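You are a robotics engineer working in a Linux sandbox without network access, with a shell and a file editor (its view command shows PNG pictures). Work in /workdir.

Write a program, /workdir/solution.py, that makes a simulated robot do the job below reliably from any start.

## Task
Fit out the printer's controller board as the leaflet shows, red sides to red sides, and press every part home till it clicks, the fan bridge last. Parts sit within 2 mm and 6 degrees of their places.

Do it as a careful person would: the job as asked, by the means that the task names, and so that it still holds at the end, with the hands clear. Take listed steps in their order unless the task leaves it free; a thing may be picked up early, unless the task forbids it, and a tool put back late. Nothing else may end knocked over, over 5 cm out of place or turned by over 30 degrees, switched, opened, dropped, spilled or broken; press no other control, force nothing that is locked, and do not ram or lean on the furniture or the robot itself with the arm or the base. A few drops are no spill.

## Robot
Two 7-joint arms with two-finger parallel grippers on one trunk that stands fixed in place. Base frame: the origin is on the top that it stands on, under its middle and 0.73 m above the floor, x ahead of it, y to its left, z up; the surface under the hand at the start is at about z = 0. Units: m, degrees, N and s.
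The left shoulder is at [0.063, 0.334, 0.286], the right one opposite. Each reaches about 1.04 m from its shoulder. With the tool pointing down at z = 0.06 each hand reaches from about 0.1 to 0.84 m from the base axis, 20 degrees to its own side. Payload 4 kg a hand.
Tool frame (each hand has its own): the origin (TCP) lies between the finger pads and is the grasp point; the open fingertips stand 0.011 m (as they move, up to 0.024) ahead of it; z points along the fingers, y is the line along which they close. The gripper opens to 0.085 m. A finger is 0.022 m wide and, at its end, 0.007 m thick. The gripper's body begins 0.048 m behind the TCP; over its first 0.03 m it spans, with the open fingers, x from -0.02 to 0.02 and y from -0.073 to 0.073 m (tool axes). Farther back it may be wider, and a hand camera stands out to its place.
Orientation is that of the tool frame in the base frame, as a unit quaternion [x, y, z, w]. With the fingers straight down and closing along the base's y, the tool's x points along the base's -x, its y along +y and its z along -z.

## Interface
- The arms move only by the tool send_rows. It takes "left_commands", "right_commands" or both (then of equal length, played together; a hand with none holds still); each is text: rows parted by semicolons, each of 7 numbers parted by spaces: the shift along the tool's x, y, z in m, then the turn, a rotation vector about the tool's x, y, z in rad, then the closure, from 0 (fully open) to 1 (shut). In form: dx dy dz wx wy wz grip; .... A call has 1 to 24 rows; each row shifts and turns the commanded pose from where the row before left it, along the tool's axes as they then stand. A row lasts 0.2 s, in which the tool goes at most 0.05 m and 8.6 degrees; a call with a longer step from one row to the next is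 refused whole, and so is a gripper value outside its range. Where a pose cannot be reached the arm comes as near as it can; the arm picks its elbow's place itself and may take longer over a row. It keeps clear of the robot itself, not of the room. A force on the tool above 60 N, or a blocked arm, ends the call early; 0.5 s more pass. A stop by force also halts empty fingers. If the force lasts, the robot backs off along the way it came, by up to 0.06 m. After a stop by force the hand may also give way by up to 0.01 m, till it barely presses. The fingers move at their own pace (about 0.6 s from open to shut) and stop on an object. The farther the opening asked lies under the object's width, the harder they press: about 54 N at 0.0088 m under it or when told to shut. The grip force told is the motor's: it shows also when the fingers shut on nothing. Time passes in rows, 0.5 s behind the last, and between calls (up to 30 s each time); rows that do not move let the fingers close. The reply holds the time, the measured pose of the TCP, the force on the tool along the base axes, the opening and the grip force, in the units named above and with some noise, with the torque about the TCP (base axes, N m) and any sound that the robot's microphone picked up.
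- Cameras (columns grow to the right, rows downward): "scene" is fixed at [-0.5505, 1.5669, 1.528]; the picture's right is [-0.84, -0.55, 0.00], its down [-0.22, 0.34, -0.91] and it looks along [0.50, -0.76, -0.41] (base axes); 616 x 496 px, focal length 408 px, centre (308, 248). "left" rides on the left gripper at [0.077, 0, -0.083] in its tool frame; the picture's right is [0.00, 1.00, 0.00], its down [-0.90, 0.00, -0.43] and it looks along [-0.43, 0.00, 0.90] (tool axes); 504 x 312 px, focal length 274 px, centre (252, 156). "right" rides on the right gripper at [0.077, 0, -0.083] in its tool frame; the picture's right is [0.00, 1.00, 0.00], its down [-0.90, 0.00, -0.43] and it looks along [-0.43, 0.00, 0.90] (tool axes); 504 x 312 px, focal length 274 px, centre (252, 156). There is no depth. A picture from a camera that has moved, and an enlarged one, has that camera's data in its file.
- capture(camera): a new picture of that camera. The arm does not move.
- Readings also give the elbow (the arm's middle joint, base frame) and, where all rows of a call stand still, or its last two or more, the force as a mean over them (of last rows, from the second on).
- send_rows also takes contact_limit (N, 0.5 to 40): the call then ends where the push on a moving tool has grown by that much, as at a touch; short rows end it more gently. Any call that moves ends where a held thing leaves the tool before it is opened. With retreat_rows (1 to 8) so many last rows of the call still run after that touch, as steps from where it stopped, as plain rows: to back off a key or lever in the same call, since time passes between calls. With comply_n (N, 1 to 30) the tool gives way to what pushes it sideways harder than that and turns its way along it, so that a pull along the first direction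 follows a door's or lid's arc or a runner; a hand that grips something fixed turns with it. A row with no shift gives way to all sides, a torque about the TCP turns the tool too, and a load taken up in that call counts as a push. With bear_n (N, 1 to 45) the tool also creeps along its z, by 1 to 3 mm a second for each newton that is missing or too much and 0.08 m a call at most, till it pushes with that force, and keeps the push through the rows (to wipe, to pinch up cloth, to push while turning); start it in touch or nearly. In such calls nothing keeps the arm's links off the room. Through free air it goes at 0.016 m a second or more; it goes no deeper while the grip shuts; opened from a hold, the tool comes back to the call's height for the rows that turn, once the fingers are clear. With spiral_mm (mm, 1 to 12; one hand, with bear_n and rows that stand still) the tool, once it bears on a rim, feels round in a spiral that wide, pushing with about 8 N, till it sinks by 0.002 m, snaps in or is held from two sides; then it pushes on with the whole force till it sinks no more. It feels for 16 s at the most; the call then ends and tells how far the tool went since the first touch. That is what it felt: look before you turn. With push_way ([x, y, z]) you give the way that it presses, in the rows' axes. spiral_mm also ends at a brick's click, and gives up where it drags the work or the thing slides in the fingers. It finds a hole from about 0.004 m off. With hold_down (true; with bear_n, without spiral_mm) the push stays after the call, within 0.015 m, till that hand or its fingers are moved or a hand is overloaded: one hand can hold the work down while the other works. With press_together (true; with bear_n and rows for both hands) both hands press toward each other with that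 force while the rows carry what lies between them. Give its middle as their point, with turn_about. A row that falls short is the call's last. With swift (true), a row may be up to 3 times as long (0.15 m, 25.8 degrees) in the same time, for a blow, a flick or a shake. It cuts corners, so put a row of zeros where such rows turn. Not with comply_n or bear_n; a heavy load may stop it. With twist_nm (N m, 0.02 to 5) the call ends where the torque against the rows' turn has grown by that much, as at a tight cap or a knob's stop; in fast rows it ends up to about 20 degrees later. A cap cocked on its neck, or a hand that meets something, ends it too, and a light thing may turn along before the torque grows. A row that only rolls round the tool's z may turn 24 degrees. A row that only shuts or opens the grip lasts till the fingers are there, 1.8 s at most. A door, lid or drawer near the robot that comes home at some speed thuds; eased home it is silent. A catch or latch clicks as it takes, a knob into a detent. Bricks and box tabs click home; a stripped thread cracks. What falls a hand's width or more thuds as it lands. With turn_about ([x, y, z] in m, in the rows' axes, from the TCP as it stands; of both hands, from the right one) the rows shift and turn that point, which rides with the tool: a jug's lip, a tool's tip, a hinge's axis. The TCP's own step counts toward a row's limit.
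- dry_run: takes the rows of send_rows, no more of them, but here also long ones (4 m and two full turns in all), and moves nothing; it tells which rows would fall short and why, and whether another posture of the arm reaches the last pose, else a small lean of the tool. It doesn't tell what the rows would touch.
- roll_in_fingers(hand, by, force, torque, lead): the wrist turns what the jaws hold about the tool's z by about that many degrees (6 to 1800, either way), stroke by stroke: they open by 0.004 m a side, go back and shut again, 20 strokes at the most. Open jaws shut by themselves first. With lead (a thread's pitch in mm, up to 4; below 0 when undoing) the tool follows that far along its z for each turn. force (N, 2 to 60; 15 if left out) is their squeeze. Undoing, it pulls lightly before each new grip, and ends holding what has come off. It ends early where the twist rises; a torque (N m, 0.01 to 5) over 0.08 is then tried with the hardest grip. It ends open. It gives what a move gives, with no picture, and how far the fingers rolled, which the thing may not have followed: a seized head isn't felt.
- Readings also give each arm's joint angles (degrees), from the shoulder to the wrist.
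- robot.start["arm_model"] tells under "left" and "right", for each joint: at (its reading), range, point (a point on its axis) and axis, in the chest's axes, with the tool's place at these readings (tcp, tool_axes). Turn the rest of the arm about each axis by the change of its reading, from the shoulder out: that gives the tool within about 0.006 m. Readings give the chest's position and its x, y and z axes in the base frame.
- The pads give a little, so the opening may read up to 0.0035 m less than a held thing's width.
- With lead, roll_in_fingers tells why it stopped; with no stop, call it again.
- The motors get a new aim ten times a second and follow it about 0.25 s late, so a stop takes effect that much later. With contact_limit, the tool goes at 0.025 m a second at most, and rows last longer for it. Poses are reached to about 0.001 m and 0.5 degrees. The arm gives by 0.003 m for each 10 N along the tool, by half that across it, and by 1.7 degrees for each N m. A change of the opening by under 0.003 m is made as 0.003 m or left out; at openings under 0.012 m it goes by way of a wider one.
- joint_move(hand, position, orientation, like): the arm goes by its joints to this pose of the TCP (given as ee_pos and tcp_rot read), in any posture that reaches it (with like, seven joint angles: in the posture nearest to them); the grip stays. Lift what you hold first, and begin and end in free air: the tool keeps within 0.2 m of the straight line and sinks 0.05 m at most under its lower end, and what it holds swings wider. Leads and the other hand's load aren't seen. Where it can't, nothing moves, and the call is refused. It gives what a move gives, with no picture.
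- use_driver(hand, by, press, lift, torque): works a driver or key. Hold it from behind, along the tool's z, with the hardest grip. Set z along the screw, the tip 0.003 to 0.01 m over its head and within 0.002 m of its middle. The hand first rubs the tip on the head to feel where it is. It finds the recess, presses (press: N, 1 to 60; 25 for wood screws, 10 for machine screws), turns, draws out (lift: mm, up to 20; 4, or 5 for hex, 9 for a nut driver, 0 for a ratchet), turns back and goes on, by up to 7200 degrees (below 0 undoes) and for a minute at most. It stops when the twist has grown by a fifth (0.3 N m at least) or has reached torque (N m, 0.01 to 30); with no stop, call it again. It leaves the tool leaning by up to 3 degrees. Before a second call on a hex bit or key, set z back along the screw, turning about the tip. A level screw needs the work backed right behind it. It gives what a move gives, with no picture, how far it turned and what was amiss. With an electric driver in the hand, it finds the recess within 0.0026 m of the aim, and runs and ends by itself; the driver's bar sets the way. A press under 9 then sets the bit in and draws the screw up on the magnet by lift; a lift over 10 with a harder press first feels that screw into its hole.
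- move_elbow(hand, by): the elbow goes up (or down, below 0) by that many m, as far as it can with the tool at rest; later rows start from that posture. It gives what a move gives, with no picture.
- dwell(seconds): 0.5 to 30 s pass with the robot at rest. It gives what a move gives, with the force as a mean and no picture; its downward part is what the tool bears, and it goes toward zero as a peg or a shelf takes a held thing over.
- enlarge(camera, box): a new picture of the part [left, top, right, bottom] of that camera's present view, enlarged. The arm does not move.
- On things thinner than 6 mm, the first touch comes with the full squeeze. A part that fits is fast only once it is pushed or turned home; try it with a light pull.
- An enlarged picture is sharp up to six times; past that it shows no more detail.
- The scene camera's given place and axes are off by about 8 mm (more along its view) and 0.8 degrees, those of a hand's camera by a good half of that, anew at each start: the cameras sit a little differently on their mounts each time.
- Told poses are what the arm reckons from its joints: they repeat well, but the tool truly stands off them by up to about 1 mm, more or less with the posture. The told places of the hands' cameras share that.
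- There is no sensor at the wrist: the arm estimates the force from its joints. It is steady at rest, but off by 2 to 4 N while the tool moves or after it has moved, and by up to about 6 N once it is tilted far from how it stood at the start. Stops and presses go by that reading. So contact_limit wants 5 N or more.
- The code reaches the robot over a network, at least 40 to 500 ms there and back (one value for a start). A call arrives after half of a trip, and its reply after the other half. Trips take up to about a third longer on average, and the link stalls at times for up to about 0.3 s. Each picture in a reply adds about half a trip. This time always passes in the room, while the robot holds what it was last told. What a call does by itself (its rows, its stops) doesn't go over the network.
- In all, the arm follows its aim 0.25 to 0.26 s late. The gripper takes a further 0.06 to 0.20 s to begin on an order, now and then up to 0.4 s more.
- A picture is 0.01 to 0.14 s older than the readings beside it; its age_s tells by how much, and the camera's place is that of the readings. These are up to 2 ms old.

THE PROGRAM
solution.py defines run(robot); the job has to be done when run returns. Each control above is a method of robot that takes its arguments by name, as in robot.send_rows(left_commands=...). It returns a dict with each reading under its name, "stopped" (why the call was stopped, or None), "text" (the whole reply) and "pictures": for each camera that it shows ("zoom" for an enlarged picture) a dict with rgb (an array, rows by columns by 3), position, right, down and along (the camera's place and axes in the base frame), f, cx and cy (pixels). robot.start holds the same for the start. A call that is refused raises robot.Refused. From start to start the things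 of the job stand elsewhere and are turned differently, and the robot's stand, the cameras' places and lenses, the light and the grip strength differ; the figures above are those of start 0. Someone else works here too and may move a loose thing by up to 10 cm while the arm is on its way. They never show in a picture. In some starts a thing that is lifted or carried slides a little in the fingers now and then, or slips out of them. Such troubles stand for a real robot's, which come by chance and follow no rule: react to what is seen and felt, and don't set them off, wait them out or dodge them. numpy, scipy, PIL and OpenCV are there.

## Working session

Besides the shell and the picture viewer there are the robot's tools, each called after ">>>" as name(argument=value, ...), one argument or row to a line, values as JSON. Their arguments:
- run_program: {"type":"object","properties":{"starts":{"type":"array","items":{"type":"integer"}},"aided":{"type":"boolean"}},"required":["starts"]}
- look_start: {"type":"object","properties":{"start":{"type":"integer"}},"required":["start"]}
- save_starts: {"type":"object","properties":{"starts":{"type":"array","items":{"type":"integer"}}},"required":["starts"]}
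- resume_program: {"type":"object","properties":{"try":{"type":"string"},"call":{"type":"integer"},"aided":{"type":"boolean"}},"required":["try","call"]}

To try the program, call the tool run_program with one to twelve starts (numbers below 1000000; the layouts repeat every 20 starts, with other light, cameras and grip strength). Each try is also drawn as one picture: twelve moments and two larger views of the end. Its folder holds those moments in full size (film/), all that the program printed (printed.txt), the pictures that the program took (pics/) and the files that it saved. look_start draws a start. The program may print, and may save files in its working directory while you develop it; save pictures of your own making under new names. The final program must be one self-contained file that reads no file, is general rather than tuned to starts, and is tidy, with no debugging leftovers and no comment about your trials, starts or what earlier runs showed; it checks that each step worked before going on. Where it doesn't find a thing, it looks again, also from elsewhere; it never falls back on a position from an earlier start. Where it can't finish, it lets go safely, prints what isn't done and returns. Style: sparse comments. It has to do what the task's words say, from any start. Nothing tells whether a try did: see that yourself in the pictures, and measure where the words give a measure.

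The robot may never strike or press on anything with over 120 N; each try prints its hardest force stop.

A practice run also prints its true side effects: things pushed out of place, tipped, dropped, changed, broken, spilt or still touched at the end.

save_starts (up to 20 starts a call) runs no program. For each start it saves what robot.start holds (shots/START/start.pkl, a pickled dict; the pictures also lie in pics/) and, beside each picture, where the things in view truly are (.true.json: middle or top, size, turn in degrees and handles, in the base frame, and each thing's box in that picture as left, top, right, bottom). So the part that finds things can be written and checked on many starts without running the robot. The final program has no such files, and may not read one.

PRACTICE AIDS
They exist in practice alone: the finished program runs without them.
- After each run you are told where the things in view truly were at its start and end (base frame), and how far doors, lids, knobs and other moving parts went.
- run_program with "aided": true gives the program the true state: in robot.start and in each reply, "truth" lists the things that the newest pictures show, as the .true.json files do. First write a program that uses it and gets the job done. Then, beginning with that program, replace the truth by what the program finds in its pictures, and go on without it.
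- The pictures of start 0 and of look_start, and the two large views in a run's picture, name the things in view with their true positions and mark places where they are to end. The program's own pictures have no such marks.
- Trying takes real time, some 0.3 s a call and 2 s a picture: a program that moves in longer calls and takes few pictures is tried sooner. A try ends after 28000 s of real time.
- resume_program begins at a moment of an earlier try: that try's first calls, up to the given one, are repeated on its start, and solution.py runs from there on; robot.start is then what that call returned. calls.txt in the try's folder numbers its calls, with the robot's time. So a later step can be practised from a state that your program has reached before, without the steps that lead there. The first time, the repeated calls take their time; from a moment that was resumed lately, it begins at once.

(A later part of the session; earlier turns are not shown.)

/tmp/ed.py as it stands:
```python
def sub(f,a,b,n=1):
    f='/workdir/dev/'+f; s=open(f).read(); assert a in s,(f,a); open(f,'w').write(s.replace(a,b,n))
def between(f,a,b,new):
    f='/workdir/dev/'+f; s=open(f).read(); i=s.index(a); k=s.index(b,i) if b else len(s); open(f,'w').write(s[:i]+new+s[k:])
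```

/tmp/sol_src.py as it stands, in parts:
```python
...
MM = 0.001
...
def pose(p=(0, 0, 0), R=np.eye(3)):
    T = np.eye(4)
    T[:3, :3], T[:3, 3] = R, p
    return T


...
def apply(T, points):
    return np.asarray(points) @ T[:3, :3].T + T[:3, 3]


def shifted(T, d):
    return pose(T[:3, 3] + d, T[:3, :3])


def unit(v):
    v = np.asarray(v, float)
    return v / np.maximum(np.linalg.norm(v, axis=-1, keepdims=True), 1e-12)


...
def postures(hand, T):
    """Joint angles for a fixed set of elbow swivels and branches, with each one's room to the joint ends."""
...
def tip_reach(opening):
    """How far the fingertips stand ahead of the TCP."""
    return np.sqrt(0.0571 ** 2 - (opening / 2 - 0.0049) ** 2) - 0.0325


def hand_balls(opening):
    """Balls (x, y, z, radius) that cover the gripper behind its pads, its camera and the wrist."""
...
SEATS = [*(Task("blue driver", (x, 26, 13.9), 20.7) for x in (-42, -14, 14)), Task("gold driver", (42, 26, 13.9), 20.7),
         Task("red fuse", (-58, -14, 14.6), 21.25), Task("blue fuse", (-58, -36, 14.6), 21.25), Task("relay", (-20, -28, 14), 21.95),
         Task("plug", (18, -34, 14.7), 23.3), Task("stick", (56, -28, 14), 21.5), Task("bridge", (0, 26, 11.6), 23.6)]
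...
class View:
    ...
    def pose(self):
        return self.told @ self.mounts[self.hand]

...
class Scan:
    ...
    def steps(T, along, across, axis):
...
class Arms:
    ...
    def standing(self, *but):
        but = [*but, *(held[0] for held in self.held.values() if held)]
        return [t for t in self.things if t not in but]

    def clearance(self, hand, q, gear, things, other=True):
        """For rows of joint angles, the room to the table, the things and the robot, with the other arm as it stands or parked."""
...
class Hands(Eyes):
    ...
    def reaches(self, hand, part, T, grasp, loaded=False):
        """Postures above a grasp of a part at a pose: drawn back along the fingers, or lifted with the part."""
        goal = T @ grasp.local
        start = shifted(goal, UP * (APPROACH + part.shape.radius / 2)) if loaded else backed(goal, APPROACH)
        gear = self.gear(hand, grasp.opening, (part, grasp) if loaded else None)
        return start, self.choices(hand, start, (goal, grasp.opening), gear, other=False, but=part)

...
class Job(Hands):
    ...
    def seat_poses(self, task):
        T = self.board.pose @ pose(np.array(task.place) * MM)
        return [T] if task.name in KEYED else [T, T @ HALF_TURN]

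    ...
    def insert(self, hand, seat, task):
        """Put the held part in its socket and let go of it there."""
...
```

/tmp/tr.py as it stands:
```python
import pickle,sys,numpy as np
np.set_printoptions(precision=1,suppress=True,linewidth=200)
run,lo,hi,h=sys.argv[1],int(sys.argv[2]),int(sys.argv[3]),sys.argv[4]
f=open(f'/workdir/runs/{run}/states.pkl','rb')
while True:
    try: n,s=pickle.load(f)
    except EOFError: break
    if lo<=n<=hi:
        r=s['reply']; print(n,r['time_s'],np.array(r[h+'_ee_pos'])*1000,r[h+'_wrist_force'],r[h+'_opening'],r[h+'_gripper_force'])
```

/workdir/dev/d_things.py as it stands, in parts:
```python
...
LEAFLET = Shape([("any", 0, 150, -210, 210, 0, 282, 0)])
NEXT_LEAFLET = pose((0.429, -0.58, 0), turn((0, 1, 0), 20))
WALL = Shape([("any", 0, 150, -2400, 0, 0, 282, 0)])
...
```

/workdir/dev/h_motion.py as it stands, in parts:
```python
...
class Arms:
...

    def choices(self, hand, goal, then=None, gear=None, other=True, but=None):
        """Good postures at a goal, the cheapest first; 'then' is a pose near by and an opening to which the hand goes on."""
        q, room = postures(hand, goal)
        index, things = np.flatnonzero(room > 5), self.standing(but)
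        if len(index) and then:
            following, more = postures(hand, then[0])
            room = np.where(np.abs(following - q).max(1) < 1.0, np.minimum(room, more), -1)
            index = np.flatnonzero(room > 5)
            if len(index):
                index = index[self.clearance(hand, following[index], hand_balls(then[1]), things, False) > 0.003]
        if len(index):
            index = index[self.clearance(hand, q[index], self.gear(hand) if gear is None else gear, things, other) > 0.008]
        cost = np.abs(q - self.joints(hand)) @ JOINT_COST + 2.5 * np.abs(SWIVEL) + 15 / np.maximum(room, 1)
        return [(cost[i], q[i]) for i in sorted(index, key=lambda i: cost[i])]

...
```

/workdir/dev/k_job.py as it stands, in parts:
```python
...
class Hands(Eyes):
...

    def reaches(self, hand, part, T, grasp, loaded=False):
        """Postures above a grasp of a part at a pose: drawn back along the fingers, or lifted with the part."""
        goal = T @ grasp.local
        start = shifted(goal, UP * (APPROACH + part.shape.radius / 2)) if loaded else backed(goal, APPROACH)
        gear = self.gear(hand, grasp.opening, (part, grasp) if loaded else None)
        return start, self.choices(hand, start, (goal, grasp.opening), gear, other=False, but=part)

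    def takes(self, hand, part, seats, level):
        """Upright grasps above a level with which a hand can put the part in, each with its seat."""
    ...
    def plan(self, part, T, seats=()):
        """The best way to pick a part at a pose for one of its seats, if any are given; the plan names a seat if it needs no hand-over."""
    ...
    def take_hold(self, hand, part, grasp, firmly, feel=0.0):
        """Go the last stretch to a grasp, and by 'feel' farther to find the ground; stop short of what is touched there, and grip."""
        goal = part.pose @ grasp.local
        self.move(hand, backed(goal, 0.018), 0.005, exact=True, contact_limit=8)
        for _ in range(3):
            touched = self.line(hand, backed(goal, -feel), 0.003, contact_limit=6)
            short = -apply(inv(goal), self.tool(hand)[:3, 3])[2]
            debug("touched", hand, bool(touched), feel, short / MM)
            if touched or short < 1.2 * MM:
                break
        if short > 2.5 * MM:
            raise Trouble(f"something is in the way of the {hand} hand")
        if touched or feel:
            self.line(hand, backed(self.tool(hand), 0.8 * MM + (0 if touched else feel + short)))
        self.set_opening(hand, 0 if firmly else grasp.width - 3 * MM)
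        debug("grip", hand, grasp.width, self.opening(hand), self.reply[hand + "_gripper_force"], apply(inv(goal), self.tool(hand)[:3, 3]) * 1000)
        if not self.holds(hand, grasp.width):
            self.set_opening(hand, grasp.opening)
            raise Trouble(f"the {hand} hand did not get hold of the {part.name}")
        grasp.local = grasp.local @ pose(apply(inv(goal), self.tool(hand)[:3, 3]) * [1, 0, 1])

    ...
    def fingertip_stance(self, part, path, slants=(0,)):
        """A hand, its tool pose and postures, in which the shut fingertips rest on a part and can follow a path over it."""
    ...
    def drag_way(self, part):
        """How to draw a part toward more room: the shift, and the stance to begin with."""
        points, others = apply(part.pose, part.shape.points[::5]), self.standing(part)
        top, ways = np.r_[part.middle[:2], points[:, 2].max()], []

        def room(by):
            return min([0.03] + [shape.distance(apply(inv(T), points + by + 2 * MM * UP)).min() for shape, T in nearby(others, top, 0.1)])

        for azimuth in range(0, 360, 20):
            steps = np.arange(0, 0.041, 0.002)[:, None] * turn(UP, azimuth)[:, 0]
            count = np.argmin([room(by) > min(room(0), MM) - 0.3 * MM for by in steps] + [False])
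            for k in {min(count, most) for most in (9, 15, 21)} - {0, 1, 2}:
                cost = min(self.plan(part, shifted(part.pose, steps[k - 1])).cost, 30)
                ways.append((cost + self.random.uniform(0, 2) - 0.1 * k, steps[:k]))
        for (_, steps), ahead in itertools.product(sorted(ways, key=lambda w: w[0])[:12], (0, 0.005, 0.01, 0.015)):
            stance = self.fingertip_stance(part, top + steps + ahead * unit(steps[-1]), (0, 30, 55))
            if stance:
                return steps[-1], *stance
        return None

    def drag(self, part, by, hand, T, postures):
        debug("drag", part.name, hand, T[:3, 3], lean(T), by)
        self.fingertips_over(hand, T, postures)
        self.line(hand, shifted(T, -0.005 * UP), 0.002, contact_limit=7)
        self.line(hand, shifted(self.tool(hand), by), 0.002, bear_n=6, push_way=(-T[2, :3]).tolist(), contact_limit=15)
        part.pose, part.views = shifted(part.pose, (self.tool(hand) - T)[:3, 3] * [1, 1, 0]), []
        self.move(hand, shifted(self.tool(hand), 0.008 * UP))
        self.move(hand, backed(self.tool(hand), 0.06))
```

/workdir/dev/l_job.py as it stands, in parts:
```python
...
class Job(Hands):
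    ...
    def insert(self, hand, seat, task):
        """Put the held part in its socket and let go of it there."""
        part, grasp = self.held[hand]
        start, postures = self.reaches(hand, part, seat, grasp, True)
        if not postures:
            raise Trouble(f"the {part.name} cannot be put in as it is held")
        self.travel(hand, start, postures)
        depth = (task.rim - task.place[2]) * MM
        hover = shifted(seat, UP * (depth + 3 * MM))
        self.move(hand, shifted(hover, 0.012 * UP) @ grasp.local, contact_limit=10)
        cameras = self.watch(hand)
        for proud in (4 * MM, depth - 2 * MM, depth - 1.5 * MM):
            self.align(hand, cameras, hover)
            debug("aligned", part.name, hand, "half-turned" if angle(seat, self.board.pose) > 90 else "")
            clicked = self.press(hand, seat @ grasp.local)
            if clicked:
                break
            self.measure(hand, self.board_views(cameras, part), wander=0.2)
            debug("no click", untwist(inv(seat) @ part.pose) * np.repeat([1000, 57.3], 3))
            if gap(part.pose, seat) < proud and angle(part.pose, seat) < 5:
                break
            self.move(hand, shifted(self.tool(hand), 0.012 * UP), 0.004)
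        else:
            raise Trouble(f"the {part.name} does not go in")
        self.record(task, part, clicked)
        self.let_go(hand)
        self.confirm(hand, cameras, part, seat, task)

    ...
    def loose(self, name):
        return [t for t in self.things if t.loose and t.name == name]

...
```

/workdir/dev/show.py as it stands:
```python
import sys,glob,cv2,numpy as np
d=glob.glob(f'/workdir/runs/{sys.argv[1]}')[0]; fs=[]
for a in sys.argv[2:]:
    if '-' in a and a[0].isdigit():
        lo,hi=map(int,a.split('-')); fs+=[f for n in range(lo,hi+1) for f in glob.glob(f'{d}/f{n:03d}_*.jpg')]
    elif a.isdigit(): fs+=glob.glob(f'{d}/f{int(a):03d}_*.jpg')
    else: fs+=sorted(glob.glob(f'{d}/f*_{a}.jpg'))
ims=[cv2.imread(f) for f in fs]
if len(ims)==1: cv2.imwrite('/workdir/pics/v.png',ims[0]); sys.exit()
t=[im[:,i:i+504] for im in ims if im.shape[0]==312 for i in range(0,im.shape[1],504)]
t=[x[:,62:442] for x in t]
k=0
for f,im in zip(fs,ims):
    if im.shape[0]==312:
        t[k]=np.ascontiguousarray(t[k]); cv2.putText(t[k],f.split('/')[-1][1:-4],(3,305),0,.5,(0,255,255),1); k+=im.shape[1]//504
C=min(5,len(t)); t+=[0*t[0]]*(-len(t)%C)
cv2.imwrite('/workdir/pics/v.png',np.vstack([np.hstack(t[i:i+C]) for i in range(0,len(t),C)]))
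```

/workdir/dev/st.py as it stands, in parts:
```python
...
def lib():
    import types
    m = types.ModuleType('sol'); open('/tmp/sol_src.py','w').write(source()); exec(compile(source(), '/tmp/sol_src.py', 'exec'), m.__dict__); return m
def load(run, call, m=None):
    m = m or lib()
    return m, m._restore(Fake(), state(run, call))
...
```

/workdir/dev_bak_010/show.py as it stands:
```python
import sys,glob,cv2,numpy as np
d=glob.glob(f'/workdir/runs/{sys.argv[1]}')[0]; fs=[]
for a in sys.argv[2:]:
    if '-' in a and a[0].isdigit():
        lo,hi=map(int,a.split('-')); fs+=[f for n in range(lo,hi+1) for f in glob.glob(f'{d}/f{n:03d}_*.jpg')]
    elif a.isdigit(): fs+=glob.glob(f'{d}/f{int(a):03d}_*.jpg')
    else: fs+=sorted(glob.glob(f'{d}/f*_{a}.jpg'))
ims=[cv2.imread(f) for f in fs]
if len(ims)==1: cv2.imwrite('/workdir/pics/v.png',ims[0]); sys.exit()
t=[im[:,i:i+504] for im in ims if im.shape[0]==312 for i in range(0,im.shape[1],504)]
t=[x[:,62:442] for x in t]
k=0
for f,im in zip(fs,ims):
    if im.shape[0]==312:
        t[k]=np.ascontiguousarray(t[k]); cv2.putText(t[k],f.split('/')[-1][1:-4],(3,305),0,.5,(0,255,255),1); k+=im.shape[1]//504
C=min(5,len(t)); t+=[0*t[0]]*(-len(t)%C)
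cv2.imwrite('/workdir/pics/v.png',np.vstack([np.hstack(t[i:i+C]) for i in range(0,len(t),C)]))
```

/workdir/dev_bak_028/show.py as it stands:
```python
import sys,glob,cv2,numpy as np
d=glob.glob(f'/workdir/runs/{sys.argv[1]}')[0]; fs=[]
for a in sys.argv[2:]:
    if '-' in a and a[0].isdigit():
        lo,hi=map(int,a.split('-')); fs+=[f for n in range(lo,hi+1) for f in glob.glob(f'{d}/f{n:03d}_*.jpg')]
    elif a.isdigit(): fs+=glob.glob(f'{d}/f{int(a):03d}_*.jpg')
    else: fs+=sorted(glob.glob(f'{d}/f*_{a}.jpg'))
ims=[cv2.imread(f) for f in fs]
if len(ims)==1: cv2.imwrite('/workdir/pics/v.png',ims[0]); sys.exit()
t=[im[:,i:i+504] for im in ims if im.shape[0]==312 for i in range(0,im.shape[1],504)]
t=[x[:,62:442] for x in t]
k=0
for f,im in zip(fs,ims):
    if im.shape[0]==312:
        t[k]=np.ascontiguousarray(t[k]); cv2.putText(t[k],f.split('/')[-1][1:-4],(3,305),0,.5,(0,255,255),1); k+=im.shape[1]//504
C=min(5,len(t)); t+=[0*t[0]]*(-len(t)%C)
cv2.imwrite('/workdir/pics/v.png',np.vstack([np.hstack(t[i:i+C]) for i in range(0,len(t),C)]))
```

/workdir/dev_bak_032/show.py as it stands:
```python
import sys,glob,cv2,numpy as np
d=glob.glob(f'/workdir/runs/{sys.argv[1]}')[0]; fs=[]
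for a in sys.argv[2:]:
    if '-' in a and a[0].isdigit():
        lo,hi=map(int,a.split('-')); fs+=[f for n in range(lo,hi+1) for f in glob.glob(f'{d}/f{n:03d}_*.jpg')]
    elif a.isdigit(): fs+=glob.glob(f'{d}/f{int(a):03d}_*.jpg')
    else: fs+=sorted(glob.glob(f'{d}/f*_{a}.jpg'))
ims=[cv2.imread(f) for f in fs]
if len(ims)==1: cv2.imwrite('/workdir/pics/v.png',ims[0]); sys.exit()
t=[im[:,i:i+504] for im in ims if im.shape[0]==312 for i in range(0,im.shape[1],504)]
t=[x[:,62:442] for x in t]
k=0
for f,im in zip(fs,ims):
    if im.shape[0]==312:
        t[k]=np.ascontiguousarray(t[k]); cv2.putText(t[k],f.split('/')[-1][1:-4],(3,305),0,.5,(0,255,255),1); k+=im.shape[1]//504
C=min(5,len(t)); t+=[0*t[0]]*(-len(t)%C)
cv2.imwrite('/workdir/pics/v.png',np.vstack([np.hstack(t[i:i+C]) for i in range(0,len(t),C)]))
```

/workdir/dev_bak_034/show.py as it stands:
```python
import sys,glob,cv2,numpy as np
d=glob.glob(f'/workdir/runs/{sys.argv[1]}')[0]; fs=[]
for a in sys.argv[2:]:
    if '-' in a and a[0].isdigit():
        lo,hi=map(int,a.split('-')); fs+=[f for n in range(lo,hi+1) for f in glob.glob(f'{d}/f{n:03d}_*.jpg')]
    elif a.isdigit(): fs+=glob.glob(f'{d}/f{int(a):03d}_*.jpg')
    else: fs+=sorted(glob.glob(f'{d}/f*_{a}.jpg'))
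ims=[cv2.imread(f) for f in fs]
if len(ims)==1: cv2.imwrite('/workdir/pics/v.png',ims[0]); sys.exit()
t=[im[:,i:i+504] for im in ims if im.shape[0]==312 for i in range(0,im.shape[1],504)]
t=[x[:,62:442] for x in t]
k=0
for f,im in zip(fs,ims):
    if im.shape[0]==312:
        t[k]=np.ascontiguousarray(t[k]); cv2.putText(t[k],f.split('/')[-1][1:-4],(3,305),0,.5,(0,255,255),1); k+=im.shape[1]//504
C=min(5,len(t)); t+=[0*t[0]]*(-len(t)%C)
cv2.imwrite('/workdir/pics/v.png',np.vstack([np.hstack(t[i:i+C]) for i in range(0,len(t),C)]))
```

```bash
cd /workdir; grep -nE 'TROUBLE|BUG|DROP|drag' runs/034_start48/log.txt | cut -c1-160 | head -70; grep -n 'heard' runs/034_start48/log.txt | grep -v snap | cut -c1-160 | head -30
```

```text
25:[144 314s] DROP blue driver [0.26  0.317 0.101]
26:[146 316s] TROUBLE dropped on purpose
55:[270 565s] TROUBLE the right arm was stopped: stopped (right hand): the held thing left the tool; the commanded pose is now the measured one
117:[468 944s] DROP blue driver [0.181 0.092 0.092]
118:[470 947s] TROUBLE dropped on purpose
175:[661 1314s] DROP blue driver [ 0.238 -0.067  0.118]
178:[663 1317s] TROUBLE dropped on purpose
239:[852 1677s] DROP gold driver [0.314 0.386 0.144]
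242:[854 1680s] TROUBLE dropped on purpose
306:[1042 2051s] TROUBLE the left arm was stopped: stopped (left hand): the held thing left the tool; the commanded pose is now the measured one
343:[1183 2349s] DROP red fuse [0.29  0.039 0.099]
344:[1185 2352s] TROUBLE dropped on purpose
417:[1519 2882s] DROP blue fuse [ 0.227 -0.048  0.09 ]
418:[1521 2884s] TROUBLE dropped on purpose
445:[1630 3116s] TROUBLE the left arm was stopped: stopped (left hand): the held thing left the tool; the commanded pose is now the measured one
463:[1718 3306s] drag blue fuse left [ 0.455 -0.01   0.029] 54.9057 [-0.007 -0.039  0.   ]
467:[1753 3400s] TROUBLE the blue fuse is not where it was
483:[1836 3593s] drag blue fuse left [ 0.466 -0.013  0.026] 54.9057 [-0.007 -0.039  0.   ]
485:[1867 3694s] TROUBLE the blue fuse is not where it was
500:[1947 3877s] drag blue fuse left [ 0.462 -0.011  0.029] 54.9057 [ 0.007 -0.039  0.   ]
504:[1979 3989s] TROUBLE the blue fuse is not where it was
520:[2064 4185s] drag blue fuse left [ 0.473 -0.014  0.026] 54.9057 [-0.02  -0.035  0.   ]
524:[2093 4292s] TROUBLE the blue fuse is not where it was
542:[2182 4486s] drag blue fuse left [ 0.475 -0.014  0.026] 54.9057 [-0.02  -0.035  0.   ]
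544:[2212 4589s] TROUBLE the blue fuse is not where it was
625:[2470 5095s] DROP plug [ 0.302 -0.076  0.099]
628:[2472 5098s] TROUBLE dropped on purpose
688:[2655 5482s] DROP stick [0.239 0.338 0.103]
691:[2657 5485s] TROUBLE dropped on purpose
723:[2804 5827s] TROUBLE the stick cannot be put in as it is held
747:[2894 6021s] TROUBLE the stick cannot be put in as it is held
750:[2920 6082s] TROUBLE the stick is not where it was
774:[3018 6316s] TROUBLE the stick cannot be put in as it is held
777:[3045 6384s] TROUBLE the stick is not where it was
796:[3132 6594s] TROUBLE the right hand did not get hold of the stick
845:[3257 6833s] drag blue fuse left [ 0.47  -0.011  0.028] 54.9057 [ 0.003 -0.016  0.   ]
849:[3288 6930s] drag blue fuse left [ 0.481 -0.013  0.026] 54.9057 [-0.021 -0.018  0.   ]
851:[3320 7023s] TROUBLE the blue fuse is not where it was
895:[3513 7306s] drag blue fuse right [ 0.484 -0.013  0.028] 54.9057 [-0.02  -0.035  0.   ]
897:[3538 7375s] TROUBLE the blue fuse is not where it was
913:[3614 7566s] drag blue fuse left [ 0.476 -0.011  0.026] 54.9057 [-0.007 -0.039  0.   ]
915:[3644 7663s] TROUBLE the blue fuse is not where it was
951:[3817 7887s] TROUBLE no blue fuse is to be seen
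989:[4028 8208s] drag blue fuse left [ 0.49  -0.009  0.031] 29.9057 [-0.02  -0.035  0.   ]
993:[4056 8304s] TROUBLE the blue fuse is not where it was
1005:[4126 8496s] drag blue fuse left [ 0.491 -0.009  0.031] 29.9057 [-0.02  -0.035  0.   ]
1009:[4153 8595s] TROUBLE the blue fuse is not where it was
176:[662 1316s]   reply send_rows {} head pan, tilt: [18.1, 64.5] | heard: thud
240:[853 1679s]   reply send_rows {} head pan, tilt: [18.1, 64.5] | heard: thud
305:[1042 2051s]   reply joint_move {'hand': 'left'} head pan, tilt: [18.1, 64.5] | heard: thud | stopped (left hand): the held thing left the tool; the command
444:[1630 3116s]   reply joint_move {'hand': 'left'} head pan, tilt: [18.1, 64.5] | heard: thud | stopped (left hand): the held thing left the tool; the command
626:[2471 5097s]   reply send_rows {} head pan, tilt: [18.1, 64.5] | heard: thud
689:[2656 5484s]   reply send_rows {} head pan, tilt: [18.1, 64.5] | heard: thud
```

```bash
cd /workdir; sed -n 436,546p runs/034_start48/log.txt | grep -vE 'holder [0-9]|spot.*(plug|stick|relay)' | sed 's/head pan, tilt: \[[^]]*\]//' | cut -c1-220; sed -n 715,800p runs/034_start48/log.txt | grep -vE 'holder [0-9]|spot|press|register' | sed 's/head pan, tilt: \[[^]]*\]//' | cut -c1-180
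```

```text
[1607 3070s] plan blue fuse [ 0.243 -0.046  0.002] 10.5 left 0.0182 0.0272 3.3247 True
[1618 3095s] #83 pick blue fuse 0.88 change [ 0.077  0.101 -0.319 -0.116 -0.137 -0.143]
[1623 3104s]   reply send_rows {'contact_limit': 6}  | stopped in row 9 (left hand): the force on the tool changed by as much as was asked; the commanded pose now lies on the row's line, as far along as the tool got
[1623 3104s] touched left True 0.005 -0.7755
[1624 3105s]   reply send_rows {} 
[1625 3107s] grip left 0.0182 0.0185 19.5 [ 0.752  0.086 -0.127]
[1628 3110s] #84 held blue fuse 0.85 change [-0.641 -0.238 -0.129 -0.088 -0.284  0.087]
[1628 3110s] meeting 88 24
[1630 3116s]   reply joint_move {'hand': 'left'}  | heard: thud | stopped (left hand): the held thing left the tool; the commanded pose is now the measured one
[1630 3116s] TROUBLE the left arm was stopped: stopped (left hand): the held thing left the tool; the commanded pose is now the measured one
[1631 3118s]   reply joint_move {'hand': 'left'} 
[1663 3192s] bridge 0.6807 [0.377 0.211 0.022] 0.6629
[1710 3251s] spot [0.463 0.003 0.013] blue [0.   0.87 0.96] blue fuse 0.7247 69.5387
[1710 3251s] spot [0.225 0.211 0.005] blue [0.   0.   0.49 0.72] blue fuse 0.3623 4.7693
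[1710 3251s] spot [0.225 0.197 0.032] blue [0.   0.   0.24 0.58] blue fuse 0.34 -6.8495
[1710 3251s] #85 survey [('leaflet', [552, 225, 107], 20), ('leaflet', [548, -354, 107], 20), ('holder', [282, 50, 8], 0), ('holder', [201, 433, 8], 0), ('bridge', [377, 211, 21], 0), ('stick', [246, 412, 27], 22), ('plu
[1718 3306s] #86 inspect blue fuse 0.88 change [-0.597 -1.711 -1.036 -2.335  0.378 -0.801]
[1718 3306s] drag blue fuse left [ 0.455 -0.01   0.029] 54.9057 [-0.007 -0.039  0.   ]
[1732 3355s]   reply send_rows {'contact_limit': 7}  | stopped in row 6 (left hand): the force on the tool changed by as much as was asked; the commanded pose now lies on the row's line, as far along as the tool got
[1733 3361s]   reply send_rows {'bear_n': 6, 'contact_limit': 15} 
[1753 3400s] #87 inspect blue fuse 0.04 change [ -6.223  17.195   5.13   81.76    2.394 -74.463]
[1753 3400s] TROUBLE the blue fuse is not where it was
[1785 3480s] bridge 0.6847 [0.377 0.211 0.022] 0.6675
[1828 3538s] spot [0.467 0.003 0.013] blue [0.   0.86 0.97] blue fuse 0.7593 70.8787
[1828 3538s] spot [0.225 0.211 0.005] blue [0.   0.   0.51 0.73] blue fuse 0.3677 12.3648
[1828 3538s] spot [0.225 0.197 0.032] blue [0.   0.   0.21 0.57] blue fuse 0.4401 4.7175
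[1828 3538s] #88 survey [('leaflet', [552, 225, 107], 20), ('leaflet', [548, -354, 107], 20), ('holder', [282, 50, 8], 0), ('holder', [201, 433, 8], 0), ('bridge', [377, 211, 21], 0), ('plug', [288, 79, 12], 89), ('relay
[1836 3593s] #89 inspect blue fuse 0.87 change [-0.404 -0.354 -0.258 -1.074  0.249 -0.522]
[1836 3593s] drag blue fuse left [ 0.466 -0.013  0.026] 54.9057 [-0.007 -0.039  0.   ]
[1867 3694s] #90 inspect blue fuse 0.0 change [  8.254  15.942   7.293   1.601 -67.333  81.62 ]
[1867 3694s] TROUBLE the blue fuse is not where it was
[1899 3778s] bridge 0.6784 [0.377 0.211 0.022] 0.6608
[1940 3835s] spot [0.469 0.003 0.013] blue [0.   0.83 0.97] blue fuse 0.7188 66.1991
[1940 3835s] spot [0.225 0.211 0.005] blue [0.   0.   0.5  0.72] blue fuse 0.4406 8.4902
[1940 3835s] spot [0.225 0.197 0.032] blue [0.   0.   0.28 0.6 ] blue fuse 0.3528 -4.5186
[1940 3835s] #91 survey [('leaflet', [552, 225, 107], 20), ('leaflet', [548, -354, 107], 20), ('holder', [282, 50, 8], 0), ('holder', [201, 433, 8], 0), ('bridge', [377, 211, 21], 0), ('relay', [102, 112, 8], 90), ('plug
[1947 3877s] #92 inspect blue fuse 0.83 change [-0.768 -0.4    0.081 -4.819  0.484 -1.047]
[1947 3877s] drag blue fuse left [ 0.462 -0.011  0.029] 54.9057 [ 0.007 -0.039  0.   ]
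[1961 3939s]   reply send_rows {'contact_limit': 7}  | stopped in row 6 (left hand): the force on the tool changed by as much as was asked; the commanded pose now lies on the row's line, as far along as the tool got
[1962 3944s]   reply send_rows {'bear_n': 6, 'contact_limit': 15} 
[1979 3989s] #93 inspect blue fuse 0.0 change [ -5.994   2.357  12.982 109.444  88.511  87.865]
[1979 3989s] TROUBLE the blue fuse is not where it was
[2011 4072s] bridge 0.681 [0.377 0.211 0.022] 0.6626
[2056 4131s] spot [0.469 0.003 0.021] blue [0.   0.97] blue fuse 0.7051 86.8792
[2056 4131s] spot [0.225 0.211 0.005] blue [0.   0.   0.49 0.72] blue fuse 0.4139 4.9448
[2056 4131s] spot [0.227 0.197 0.032] blue [0.   0.   0.22 0.62] blue fuse 0.3338 13.8538
[2056 4131s] #94 survey [('leaflet', [552, 225, 107], 20), ('leaflet', [548, -354, 107], 20), ('holder', [282, 50, 8], 0), ('holder', [201, 433, 8], 0), ('bridge', [376, 211, 21], 0), ('relay', [102, 112, 8], 90), ('plug
[2064 4185s] #95 inspect blue fuse 0.88 change [-2.13  -9.359 -6.252  0.261  0.787 -2.364]
[2064 4185s] drag blue fuse left [ 0.473 -0.014  0.026] 54.9057 [-0.02  -0.035  0.   ]
[2074 4242s]   reply send_rows {'contact_limit': 7}  | stopped in row 6 (left hand): the force on the tool changed by as much as was asked; the commanded pose now lies on the row's line, as far along as the tool got
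[2075 4247s]   reply send_rows {'bear_n': 6, 'contact_limit': 15} 
[2093 4292s] #96 inspect blue fuse 0.0 change [ 5.331  9.537  4.86   0.016 -1.877 81.789]
[2093 4292s] TROUBLE the blue fuse is not where it was
[2125 4371s] bridge 0.68 [0.377 0.211 0.022] 0.665
[2174 4429s] spot [0.471 0.003 0.021] blue [0.   0.97] blue fuse 0.7448 90.5845
[2174 4429s] spot [0.225 0.211 0.005] blue [0.   0.   0.48 0.72] blue fuse 0.3896 1.1068
[2174 4429s] spot [0.225 0.197 0.032] blue [0.   0.   0.24 0.61] blue fuse 0.4529 7.5045
[2174 4429s] #97 survey [('leaflet', [552, 225, 107], 20), ('leaflet', [548, -354, 107], 20), ('holder', [282, 50, 8], 0), ('holder', [201, 433, 8], 0), ('bridge', [377, 211, 21], 0), ('relay', [102, 112, 8], 90), ('plug
[2182 4486s] #98 inspect blue fuse 0.89 change [  1.014  -0.764  -0.408  -0.38    3.764 179.379]
[2182 4486s] drag blue fuse left [ 0.475 -0.014  0.026] 54.9057 [-0.02  -0.035  0.   ]
[2212 4589s] #99 inspect blue fuse 0.0 change [-2.084  5.343  8.707  5.237  0.984 72.226]
[2212 4589s] TROUBLE the blue fuse is not where it was
[2781 5791s]   reply send_rows {} 
[2782 5792s] grip right 0.0159 0.0159 19.4 [ 0.08  -0.506  0.663]
[2785 5796s] #136 held stick 0.79 change [-0.403 -0.03   0.881  1.403  0.561  0.077]
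[2785 5796s] meeting 78 24
[2793 5811s] #137 held stick 0.81 change [ 0.132  0.176 -0.35  -1.438 -0.071  0.093]
[2798 5820s] touched left False 0.0 -0.7641
[2799 5822s] grip left 0.0074 0.0078 52.2 [-0.327 -0.093  0.747]
[2804 5827s] #138 held stick 0.79 change [-0.183  0.237 -0.584  0.866  0.007 -0.179]
[2804 5827s] TROUBLE the stick cannot be put in as it is held
[2813 5857s] lay stick left [0.125 0.054 0.019]
[2814 5859s]   reply send_rows {'contact_limit': 8}  | stopped in row 3 (left hand): the held thing left the tool; the commanded pose is now the measured one
[2815 5861s]   reply send_rows {} 
[2832 5901s] #139 inspect stick 0.61 change [ -0.62   -1.183 -14.102 -16.469 116.937 119.895]
[2832 5901s] aside stick [0.107 0.056 0.005] 2.3101 right 0.0369 0.0459 1.8538
[2836 5911s] #140 pick stick 0.81 change [ 0.288 -0.439  0.613  0.621  0.838 -0.343]
[2841 5920s] touched right False 0.0 -0.0168
[2842 5921s] grip right 0.0369 0.0366 19.3 [-0.001  0.2   -0.08 ]
[2845 5925s] #141 held stick 0.75 change [ 1.496 -0.936  0.591  0.25   0.084 -2.307]
[2848 5937s] lay stick right [0.132 0.158 0.006]
[2860 5959s] #142 inspect stick 0.8 change [-0.489 -3.553 -0.46  -0.129 -0.218  1.786]
[2860 5959s] plan stick [0.131 0.159 0.004] 4.0 right 0.0159 0.0249 1.6859 True
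[2864 5968s] #143 pick stick 0.79 change [-0.259  0.211 -0.133  0.178  0.139 -0.306]
[2869 5977s]   reply send_rows {'contact_limit': 6}  | stopped in row 9 (right hand): the force on the tool changed by as much as was asked; the commanded pose now lies on the row'
[2869 5977s] touched right True 0.005 -1.4228
[2870 5978s]   reply send_rows {} 
[2871 5980s] grip right 0.0159 0.0159 19.6 [0.157 0.379 0.521]
[2874 5983s] #144 held stick 0.79 change [-0.238  0.075  0.661  0.779 -0.084 -0.048]
[2874 5983s] meeting 102 24
[2883 6005s] #145 held stick 0.8 change [ 0.371 -0.031 -0.519 -0.63  -0.007 -0.372]
[2888 6014s] touched left False 0.0 -0.4433
[2889 6016s] grip left 0.0074 0.0078 51.6 [0.699 0.3   0.294]
[2894 6021s] #146 held stick 0.76 change [-0.092 -0.07  -0.193 -0.617  0.028 -0.045]
[2894 6021s] TROUBLE the stick cannot be put in as it is held
[2902 6046s] lay stick left [ 0.3   -0.088  0.019]
[2920 6082s] #147 inspect stick 0.27 change [ -0.897  -4.32   10.117 -68.88   70.615  66.47 ]
[2920 6082s] TROUBLE the stick is not where it was
[2953 6150s] bridge 0.6857 [0.377 0.211 0.022] 0.6627
[2978 6202s] #148 survey [('leaflet', [552, 225, 107], 20), ('leaflet', [548, -354, 107], 20), ('holder', [282, 50, 8], 0), ('holder', [201, 433, 8], 0), ('bridge', [377, 211, 21],
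[2985 6243s] #149 inspect stick 0.88 change [  0.688  -0.999   0.259   6.794   1.068 -10.789]
[2985 6243s] plan stick [ 0.278 -0.087  0.004] 3.9 right 0.0159 0.0249 1.0627 True
[2991 6256s] #150 pick stick 0.8 change [ 0.269 -0.621  0.03  -0.445  0.004 -0.086]
[2996 6264s]   reply send_rows {'contact_limit': 6}  | stopped in row 9 (right hand): the force on the tool changed by as much as was asked; the commanded pose now lies on the row'
[2996 6264s] touched right True 0.005 -2.6701
[2997 6266s]   reply send_rows {} 
[2998 6267s] grip right 0.0159 0.0159 19.8 [ 0.892 -0.529  1.671]
[3001 6271s] #151 held stick 0.78 change [ 0.325  1.458  0.319  0.246 -0.499 -0.021]
[3001 6271s] meeting 97 24
[3007 6301s] #152 held stick 0.78 change [ 0.232 -1.322 -0.795  0.568  0.115 -0.42 ]
[3012 6310s] touched left False 0.0 0.0209
[3013 6311s] grip left 0.0074 0.0078 51.1 [-0.354 -0.426 -0.059]
[3018 6316s] #153 held stick 0.64 change [-0.478 -0.375 -0.024 -0.8    0.217 -0.124]
[3018 6316s] TROUBLE the stick cannot be put in as it is held
[3027 6348s] lay stick left [ 0.243 -0.063  0.019]
[3045 6384s] #154 inspect stick 0.32 change [ -0.215  -1.072   8.184 -77.367 -68.46  -66.029]
[3045 6384s] TROUBLE the stick is not where it was
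[3078 6461s] bridge 0.6882 [0.377 0.211 0.022] 0.6667
[3111 6516s] #155 survey [('leaflet', [552, 225, 107], 20), ('leaflet', [548, -354, 107], 20), ('holder', [282, 50, 8], 0), ('holder', [201, 433, 8], 0), ('bridge', [377, 211, 21],
[3117 6565s] #156 inspect stick 0.6 change [ 0.078 -1.712 -0.911  2.601 -0.162  2.914]
[3117 6565s] plan stick [ 0.231 -0.079  0.005] 5.1 right 0.0159 0.0249 16.1879 True
[3124 6580s] #157 pick stick 0.49 change [ 0.166  0.476 -0.206  0.163 -0.297 -0.096]
[3129 6589s] touched right False 0.0 0.5062
[3130 6590s] grip right 0.0159 0.0129 0.2 [-0.021  0.093 -1.275]
[3132 6594s] TROUBLE the right hand did not get hold of the stick
[3139 6605s] #158 inspect stick 0.75 change [-4.79   1.017  0.071 -0.251  1.491  1.346]
[3139 6605s] aside stick [ 0.234 -0.082  0.004] 2.5384 right 0.0369 0.0459 2.4849
[3143 6615s] #159 pick stick 0.84 change [ 0.646 -0.053 -0.189 -0.051  0.043 -0.68 ]
[3148 6623s] touched right False 0.0 1.0749
```

```bash
cd /workdir; cat dev/st.py dev/dbg.py dev/build.sh; cat dev/ed.py
```

```text
"""offline: load(run, call) -> (namespace, job);  cli: st.py RUN CALL probe.py -> solution.py"""
import sys, glob, pickle, base64
def source():
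    return "".join(open(f).read() for f in sorted(glob.glob('/workdir/dev/[a-z]_*.py')) + ['/workdir/dev/dbg.py'])
def state(run, call):
    found = None
    with open(f'/workdir/runs/{run}/states.pkl', 'rb') as f:
        while True:
            try: n, s = pickle.load(f)
            except EOFError: return found
            if n <= call: found = s
class Fake:
    offline = True
    start = {}
    class Refused(Exception): pass
def lib():
    import types
    m = types.ModuleType('sol'); open('/tmp/sol_src.py','w').write(source()); exec(compile(source(), '/tmp/sol_src.py', 'exec'), m.__dict__); return m
def load(run, call, m=None):
    m = m or lib()
    return m, m._restore(Fake(), state(run, call))
if __name__ == '__main__':
    run, call, probe = sys.argv[1], int(sys.argv[2]), sys.argv[3]
    s = base64.b64encode(pickle.dumps(state(run, call))).decode()
    open('/workdir/solution.py', 'w').write(source() + open(probe).read() + f'''

def run(robot):
    import base64
    _S["calls"] = {call}
    probe(_restore(robot, _pickle.loads(base64.b64decode("{s}"))))
''')

import pickle as _pickle, time as _time
np.set_printoptions(precision=3, suppress=True, linewidth=200)
_S = {"n": 0, "calls": 0, "t": 0.0}


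def debug(*a):
    with open("/dev/stdout" if _S.get("echo") else "log.txt", "a") as f:
        print(f"[{_S['calls']} {_S['t']:.0f}s]", *[round(float(x), 4) if isinstance(x, (float, np.floating)) else x for x in a], file=f)


def debug_reply(arms, control, arguments):
    _S["calls"] += 1
    _S["t"] = arms.reply["time_s"]
    if control in ("enlarge", "capture"):
        return
    lines = [l for l in arms.reply["text"].splitlines() if not l.startswith(("left_", "right_", "time_s", "chest", "truth", "sound: none", "left joints allow", "right joints allow", "stops so far"))]
    if lines and lines != _S.get("lines"):
        debug("  reply", control, {k: v for k, v in arguments.items() if k in ("hand", "contact_limit", "bear_n", "spiral_mm")}, " | ".join(lines)[:400])
    _S["lines"] = lines


def debug_trouble(e):
    import traceback
    debug("TROUBLE", e if isinstance(e, Trouble) else "BUG " + traceback.format_exc())


def _draw(v, shape, T, im=None):
    im = np.ascontiguousarray(v.rgb[:, :, ::-1]) if im is None else im
    if hasattr(shape, "points"):
        for u in v.project(apply(T, shape.points[shape.outline(apply(inv(T), v.pose[:3, 3]))])):
            if 0 <= u[0] < im.shape[1] - 1 and 0 <= u[1] < im.shape[0] - 1:
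                im[int(round(u[1])), int(round(u[0]))] = (255, 255, 0)
    return im


def debug_fit(what, part, T, support, views):
    _S["n"] += 1
    if T is None:
        return debug(what, part.name, "no views")
    debug(f"#{_S['n']}", what, part.name, round(float(support), 2), "change", untwist(inv(part.pose) @ T) * np.repeat([1000, 57.3], 3))
    im = np.hstack([_draw(v, part.shape, T) for v in views])
    cv2.putText(im, f"{_S['n']} {what} {support:.2f}", (3, 14), 0, .5, (0, 255, 255), 1)
    cv2.imwrite(f"f{_S['n']:03d}_{what}.jpg", im)
    _pickle.dump((part.name, part.pose, T, [(v.hand, cv2.imencode(".png", v.rgb)[1], v.f, v.centre, v.pose, [(s.lo[0, 1] * 2, P) for s, P in v.fingers], v.gain) for v in views]), open(f"f{_S['n']:03d}.pkl", "wb"))


def debug_survey(job, views):
    _S["n"] += 1
    debug(f"#{_S['n']}", "survey", [(t.name, (t.middle * 1000).round().astype(int).tolist(), round(180 - lean(t.pose))) for t in job.things if t.loose or t.name in ("holder", "leaflet")])
    ims = []
    for v in views[:4]:
        im = None
        for t in job.things:
            im = _draw(v, t.shape, t.pose, im)
        ims.append(im)
    ims += [0 * ims[0]] * (4 - len(ims))
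    cv2.imwrite(f"f{_S['n']:03d}_survey.jpg", np.vstack([np.hstack(ims[:2]), np.hstack(ims[2:])]))
    _pickle.dump([(t.name, t.pose, t.loose, HOLDERS.index(t.shape) if t.name == "holder" else t.shape is MAST) for t in job.things], open(f"things{_S['n']:03d}.pkl", "wb"))


def _shape_key(shape):
    for k, v in [*SHAPES.items(), ("BOARD", BOARD), ("H0", HOLDERS[0]), ("H1", HOLDERS[1]), ("LEAFLET", LEAFLET), ("WALL", WALL), ("NEIGHBOURS", NEIGHBOURS), ("FEET", FEET), ("MAST", MAST)]:
        if v is shape:
            return k


def _state(job):
    things = [t for t in job.things if _shape_key(t.shape)]
    return dict(things=[(t.name, _shape_key(t.shape), {k: v for k, v in vars(t).items() if k not in ("name", "shape", "views")}) for t in things],
                held={h: v and (things.index(v[0]), vars(v[1])) for h, v in job.held.items() if not v or v[0] in things},
                done=[SEATS.index(t) for t in job.done], mount=job.mount, gain=job.gain, closure=job.closure, reply={k: v for k, v in job.reply.items() if k.startswith(("left_", "right_", "time"))})


def _restore(robot, state):
    shapes = {**SHAPES, "BOARD": BOARD, "H0": HOLDERS[0], "H1": HOLDERS[1], "LEAFLET": LEAFLET, "WALL": WALL, "NEIGHBOURS": NEIGHBOURS, "FEET": FEET, "MAST": MAST}
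    robot.start["pictures"] = {h: {"rgb": np.full((4, 4, 3), 128.0)} for h in HANDS}
    job = Job(robot)
    job.mount.update(state["mount"])
    job.done = [SEATS[i] for i in state["done"] if isinstance(i, int)]
    job.gain, job.closure = state["gain"], state["closure"]
    job.reply = {**state["reply"], **job.reply}
    for name, key, more in state["things"]:
        job.things.append(Thing(name, shapes[key], None))
        vars(job.things[-1]).update(more)
    job.board = next(t for t in job.things if t.name == "board")
    for h, v in state["held"].items():
        if v:
            g = Grasp(None, None, None)
            vars(g).update(v[1])
            job.held[h] = job.things[v[0]], g
    return job


_call = Arms.call


def _logged_call(self, control, **arguments):
    if type(self.robot).__name__ != "Fake":
        with open("states.pkl", "ab") as f:
            _pickle.dump((_S["calls"], _state(self)), f)
    reply = _call(self, control, **arguments)
    debug_reply(self, control, arguments)
    return reply


Arms.call = _logged_call
#!/bin/bash
# build.sh [final] [extra files]
cd /workdir/dev
if [ "$1" = final ]; then python3 strip.py > ../solution.py; else cat [a-z]_*.py dbg.py "$@" > ../solution.py; fi
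python3 -m py_compile ../solution.py && rm -rf ../__pycache__
def sub(f,a,b,n=1):
    f='/workdir/dev/'+f; s=open(f).read(); assert a in s,(f,a); open(f,'w').write(s.replace(a,b,n))
def between(f,a,b,new):
    f='/workdir/dev/'+f; s=open(f).read(); i=s.index(a); k=s.index(b,i) if b else len(s); open(f,'w').write(s[:i]+new+s[k:])
```

```bash
cd /workdir/dev; cat > /tmp/t1.py <<'E'
import sys; sys.path.insert(0,'/workdir/dev')
import st, numpy as np
m=st.lib()
for call in (2804,2894,3018):
    m,job=st.load('034_start48',call,m)
    hand='left'; part,g=job.held[hand]
    task=m.SEATS[8]
    for seat in job.seat_poses(task):
        goal=seat@g.local; start=m.shifted(goal,m.UP*(m.APPROACH+part.shape.radius/2))
        q,room=m.postures(hand,start); f,more=m.postures(hand,goal)
        gear=job.gear(hand,g.opening,(part,g))
        c1=job.clearance(hand,f,m.hand_balls(g.opening),job.standing(part),False)
        c2=job.clearance(hand,q,gear,job.standing(part),False)
        ok=(room>0)&(more>0)
        print(call,len(job.reaches(hand,part,seat,g,True)[1]),np.minimum(room,more)[ok].max().round(1),c1[ok].max(),c2[ok].max(), goal[:3,3], goal[:3,0].round(2))
E
python3 /tmp/t1.py
```

```text
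2804 12 7.0 0.030667094350213107 0.06074154796576632 [0.232 0.168 0.06 ] [-0.  1. -0.]
2804 0 4.2 0.03162508431125461 0.060742052426479703 [0.231 0.169 0.06 ] [ 0. -1.  0.]
2894 0 4.8 0.031912842990279765 0.060741943784787866 [0.231 0.168 0.06 ] [ 0. -1.  0.]
2894 9 6.4 0.03059507423889085 0.060741654253795796 [0.232 0.17  0.06 ] [-0.  1. -0.]
3018 0 4.2 0.031864022858002536 0.06074206167118 [0.232 0.169 0.061] [ 0.   -1.    0.01]
3018 12 7.1 0.030918193411896062 0.06074154691421649 [0.232 0.169 0.061] [-0.  1.  0.]
```

```bash
cd /workdir/dev; cat > /tmp/e1.py <<'E'
from ed import *
sub('h_motion.py','''    def choices(self, hand, goal, then=None, gear=None, other=True, but=None):''','''    def choices(self, hand, goal, then=None, gear=None, other=True, but=None, margin=1.0):''')
sub('h_motion.py','np.flatnonzero(room > 5)','np.flatnonzero(room > 5 * margin)',2)
sub('h_motion.py','things, False) > 0.003]','things, False) > 0.003 * margin]')
sub('h_motion.py','things, other) > 0.008]','things, other) > 0.008 * margin]')
sub('k_job.py','def reaches(self, hand, part, T, grasp, loaded=False):','def reaches(self, hand, part, T, grasp, loaded=False, margin=1.0):')
sub('k_job.py','gear, other=False, but=part)\n\n    def takes','gear, other=False, but=part, margin=margin)\n\n    def takes')
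sub('l_job.py','self.reaches(hand, part, seat, grasp, True)','self.reaches(hand, part, seat, grasp, True, margin=0.4)')
sub('k_job.py','0.8 * MM + (0 if touched else feel + short)','(0.4 if feel else 0.8) * MM + (0 if touched else feel + short)')
sub('d_things.py','pose((0.429, -0.58, 0)','pose((0.422, -0.573, 0)')
sub('k_job.py','"""How to draw a part toward more room: the shift, and the stance to begin with."""','"""How to push a part toward more room, or draw it there by its top: the shift, and the stance to begin with."""')
between('k_job.py','        for (_, steps), ahead in itertools.product(','    def drag(','''        for _, steps in sorted(ways, key=lambda w: w[0])[:12]:
            way = unit(steps[-1])
            back = ((points - top) @ way).min()
            for ahead in (back - 0.011, back - 0.016, 0, 0.005, 0.01, 0.015):
                stance = self.fingertip_stance(part, top + steps + ahead * way, (0, 30, 55))
                if stance:
                    return steps[-1], *stance
        return None

''')
E
PYTHONPATH=. python3 /tmp/e1.py; cat > /tmp/t2.py <<'E'
import sys,time; sys.path.insert(0,'/workdir/dev')
import st, numpy as np
m=st.lib()
for run,call,name in (('034_start48',1718,'blue fuse'),('034_start48',2182,'blue fuse'),('034_start48',4126,'blue fuse'),('034_start42',864,'blue driver')):
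    m,job=st.load(run,call,m)
    part=job.loose(name)[0]
    print(run,call,part.middle, part.pose[:3,:3].round(2).tolist(), job.plan(part,part.pose).cost)
    for k in range(2):
        t=time.time(); w=job.drag_way(part)
        print('  ',w and (w[0],w[1],m.apply(w[2],(0,0,m.tip_reach(0))),w[2][:3,2],w[2][:3,0]),round(time.time()-t))
E
python3 /tmp/t2.py
```

```text
034_start48 1718 [0.473 0.004 0.003] [[-0.55, 0.07, -0.83], [-0.83, -0.21, 0.52], [-0.14, 0.97, 0.18]] inf
   (array([-0.02 , -0.035,  0.   ]), 'left', array([0.471, 0.   , 0.008]), array([ 0.249,  0.432, -0.867]), array([-0.434, -0.75 , -0.499])) 20
   (array([ 0.007, -0.039,  0.   ]), 'left', array([ 0.474, -0.   ,  0.013]), array([ 0.708,  0.41 , -0.575]), array([-0.5  ,  0.866,  0.001])) 16
034_start48 2182 [0.485 0.003 0.003] [[-0.53, 0.02, -0.85], [-0.83, -0.19, 0.52], [-0.15, 0.98, 0.12]] inf
   (array([-0.02 , -0.035,  0.   ]), 'left', array([0.485, 0.003, 0.012]), array([ 0.409,  0.709, -0.575]), array([-0.866,  0.5  ,  0.001])) 19
   (array([-0.007, -0.039,  0.   ]), 'left', array([ 0.484, -0.002,  0.012]), array([ 0.708,  0.41 , -0.575]), array([-0.5  ,  0.866,  0.001])) 22
034_start48 4126 [0.497 0.001 0.002] [[-0.74, 0.03, -0.67], [-0.67, -0.03, 0.74], [0.0, 1.0, 0.05]] inf
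   (array([-0.02 , -0.035,  0.   ]), 'left', array([0.497, 0.001, 0.01 ]), array([ 0.249,  0.432, -0.867]), array([-0.434, -0.75 , -0.499])) 23
   (array([-0.02 , -0.035,  0.   ]), 'left', array([0.497, 0.001, 0.01 ]), array([ 0.249,  0.432, -0.867]), array([-0.434, -0.75 , -0.499])) 21
034_start42 864 [ 0.229 -0.338  0.01 ] [[0.8, -0.22, -0.56], [-0.6, -0.24, -0.76], [0.03, 0.95, -0.32]] inf
   (array([-0.02 ,  0.035,  0.   ]), 'left', array([ 0.221, -0.325,  0.016]), array([ 0.247, -0.433, -0.867]), array([-0.434,  0.751, -0.498])) 18
   (array([-0.007,  0.039,  0.   ]), 'left', array([ 0.227, -0.328,  0.022]), array([ 0.407, -0.709, -0.576]), array([ 0.867,  0.499, -0.003])) 19
```

```bash
cd /workdir; python3 dev/show.py 034_start48 86-93; python3 /tmp/tr.py 034_start48 1728 1736 left;  python3 /tmp/tr.py 034_start48 1843 1852 left
```

```text
1728 3349.5 [454.6 -11.1  33.9] [0.6, -3.1, 0.0] 0.0 41.5
1729 3350.8 [455.4 -11.   33. ] [0.5, -2.0, 0.8] 0.0 42.0
1730 3352.1 [455.   -9.8  33.1] [0.8, -2.6, 0.2] 0.0 42.5
1731 3353.4 [454.9 -10.2  33.2] [1.3, -1.7, -0.4] 0.0 41.8
1732 3355.4 [454.5 -10.7  27.2] [1.3, -1.5, 2.7] 0.0 41.5
1733 3360.7 [449.5 -49.6  22.7] [2.8, 0.7, 6.1] 0.0 41.8
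1734 3362.0 [448.6 -50.5  28.1] [0.1, -2.3, -0.3] 0.0 41.8
1735 3363.3 [449.7 -50.   30.3] [1.3, -1.6, -0.5] 0.0 41.4
1736 3365.2 [406.8 -74.6  65. ] [1.0, -2.5, -1.1] 0.0 41.7
1843 3647.6 [466.  -13.9  30.7] [0.0, -2.9, -0.2] 0.0 41.9
1844 3648.8 [466.9 -13.   30.5] [0.7, -2.1, -0.6] 0.0 41.4
1845 3650.2 [465.7 -13.3  30.6] [1.3, -2.6, 1.1] 0.0 41.8
1846 3651.5 [466.6 -13.2  29.4] [0.5, -2.6, 0.1] 0.0 41.9
1847 3653.6 [466.3 -13.7  23.4] [0.1, -1.5, 4.5] 0.0 41.5
1848 3658.7 [461.2 -51.8  19.2] [1.3, 1.0, 6.4] 0.0 41.3
1849 3660.0 [459.9 -53.1  23.7] [-0.8, -2.4, -1.1] 0.0 41.1
1850 3661.3 [461.4 -51.6  26.7] [1.4, -2.0, -0.9] 0.0 41.3
1851 3663.2 [436.5 -94.3  60.8] [1.3, -1.5, 1.2] 0.0 41.7
1852 3665.1 [436.4 -94.9 100.3] [0.3, -2.4, -0.7] 0.0 41.8
```

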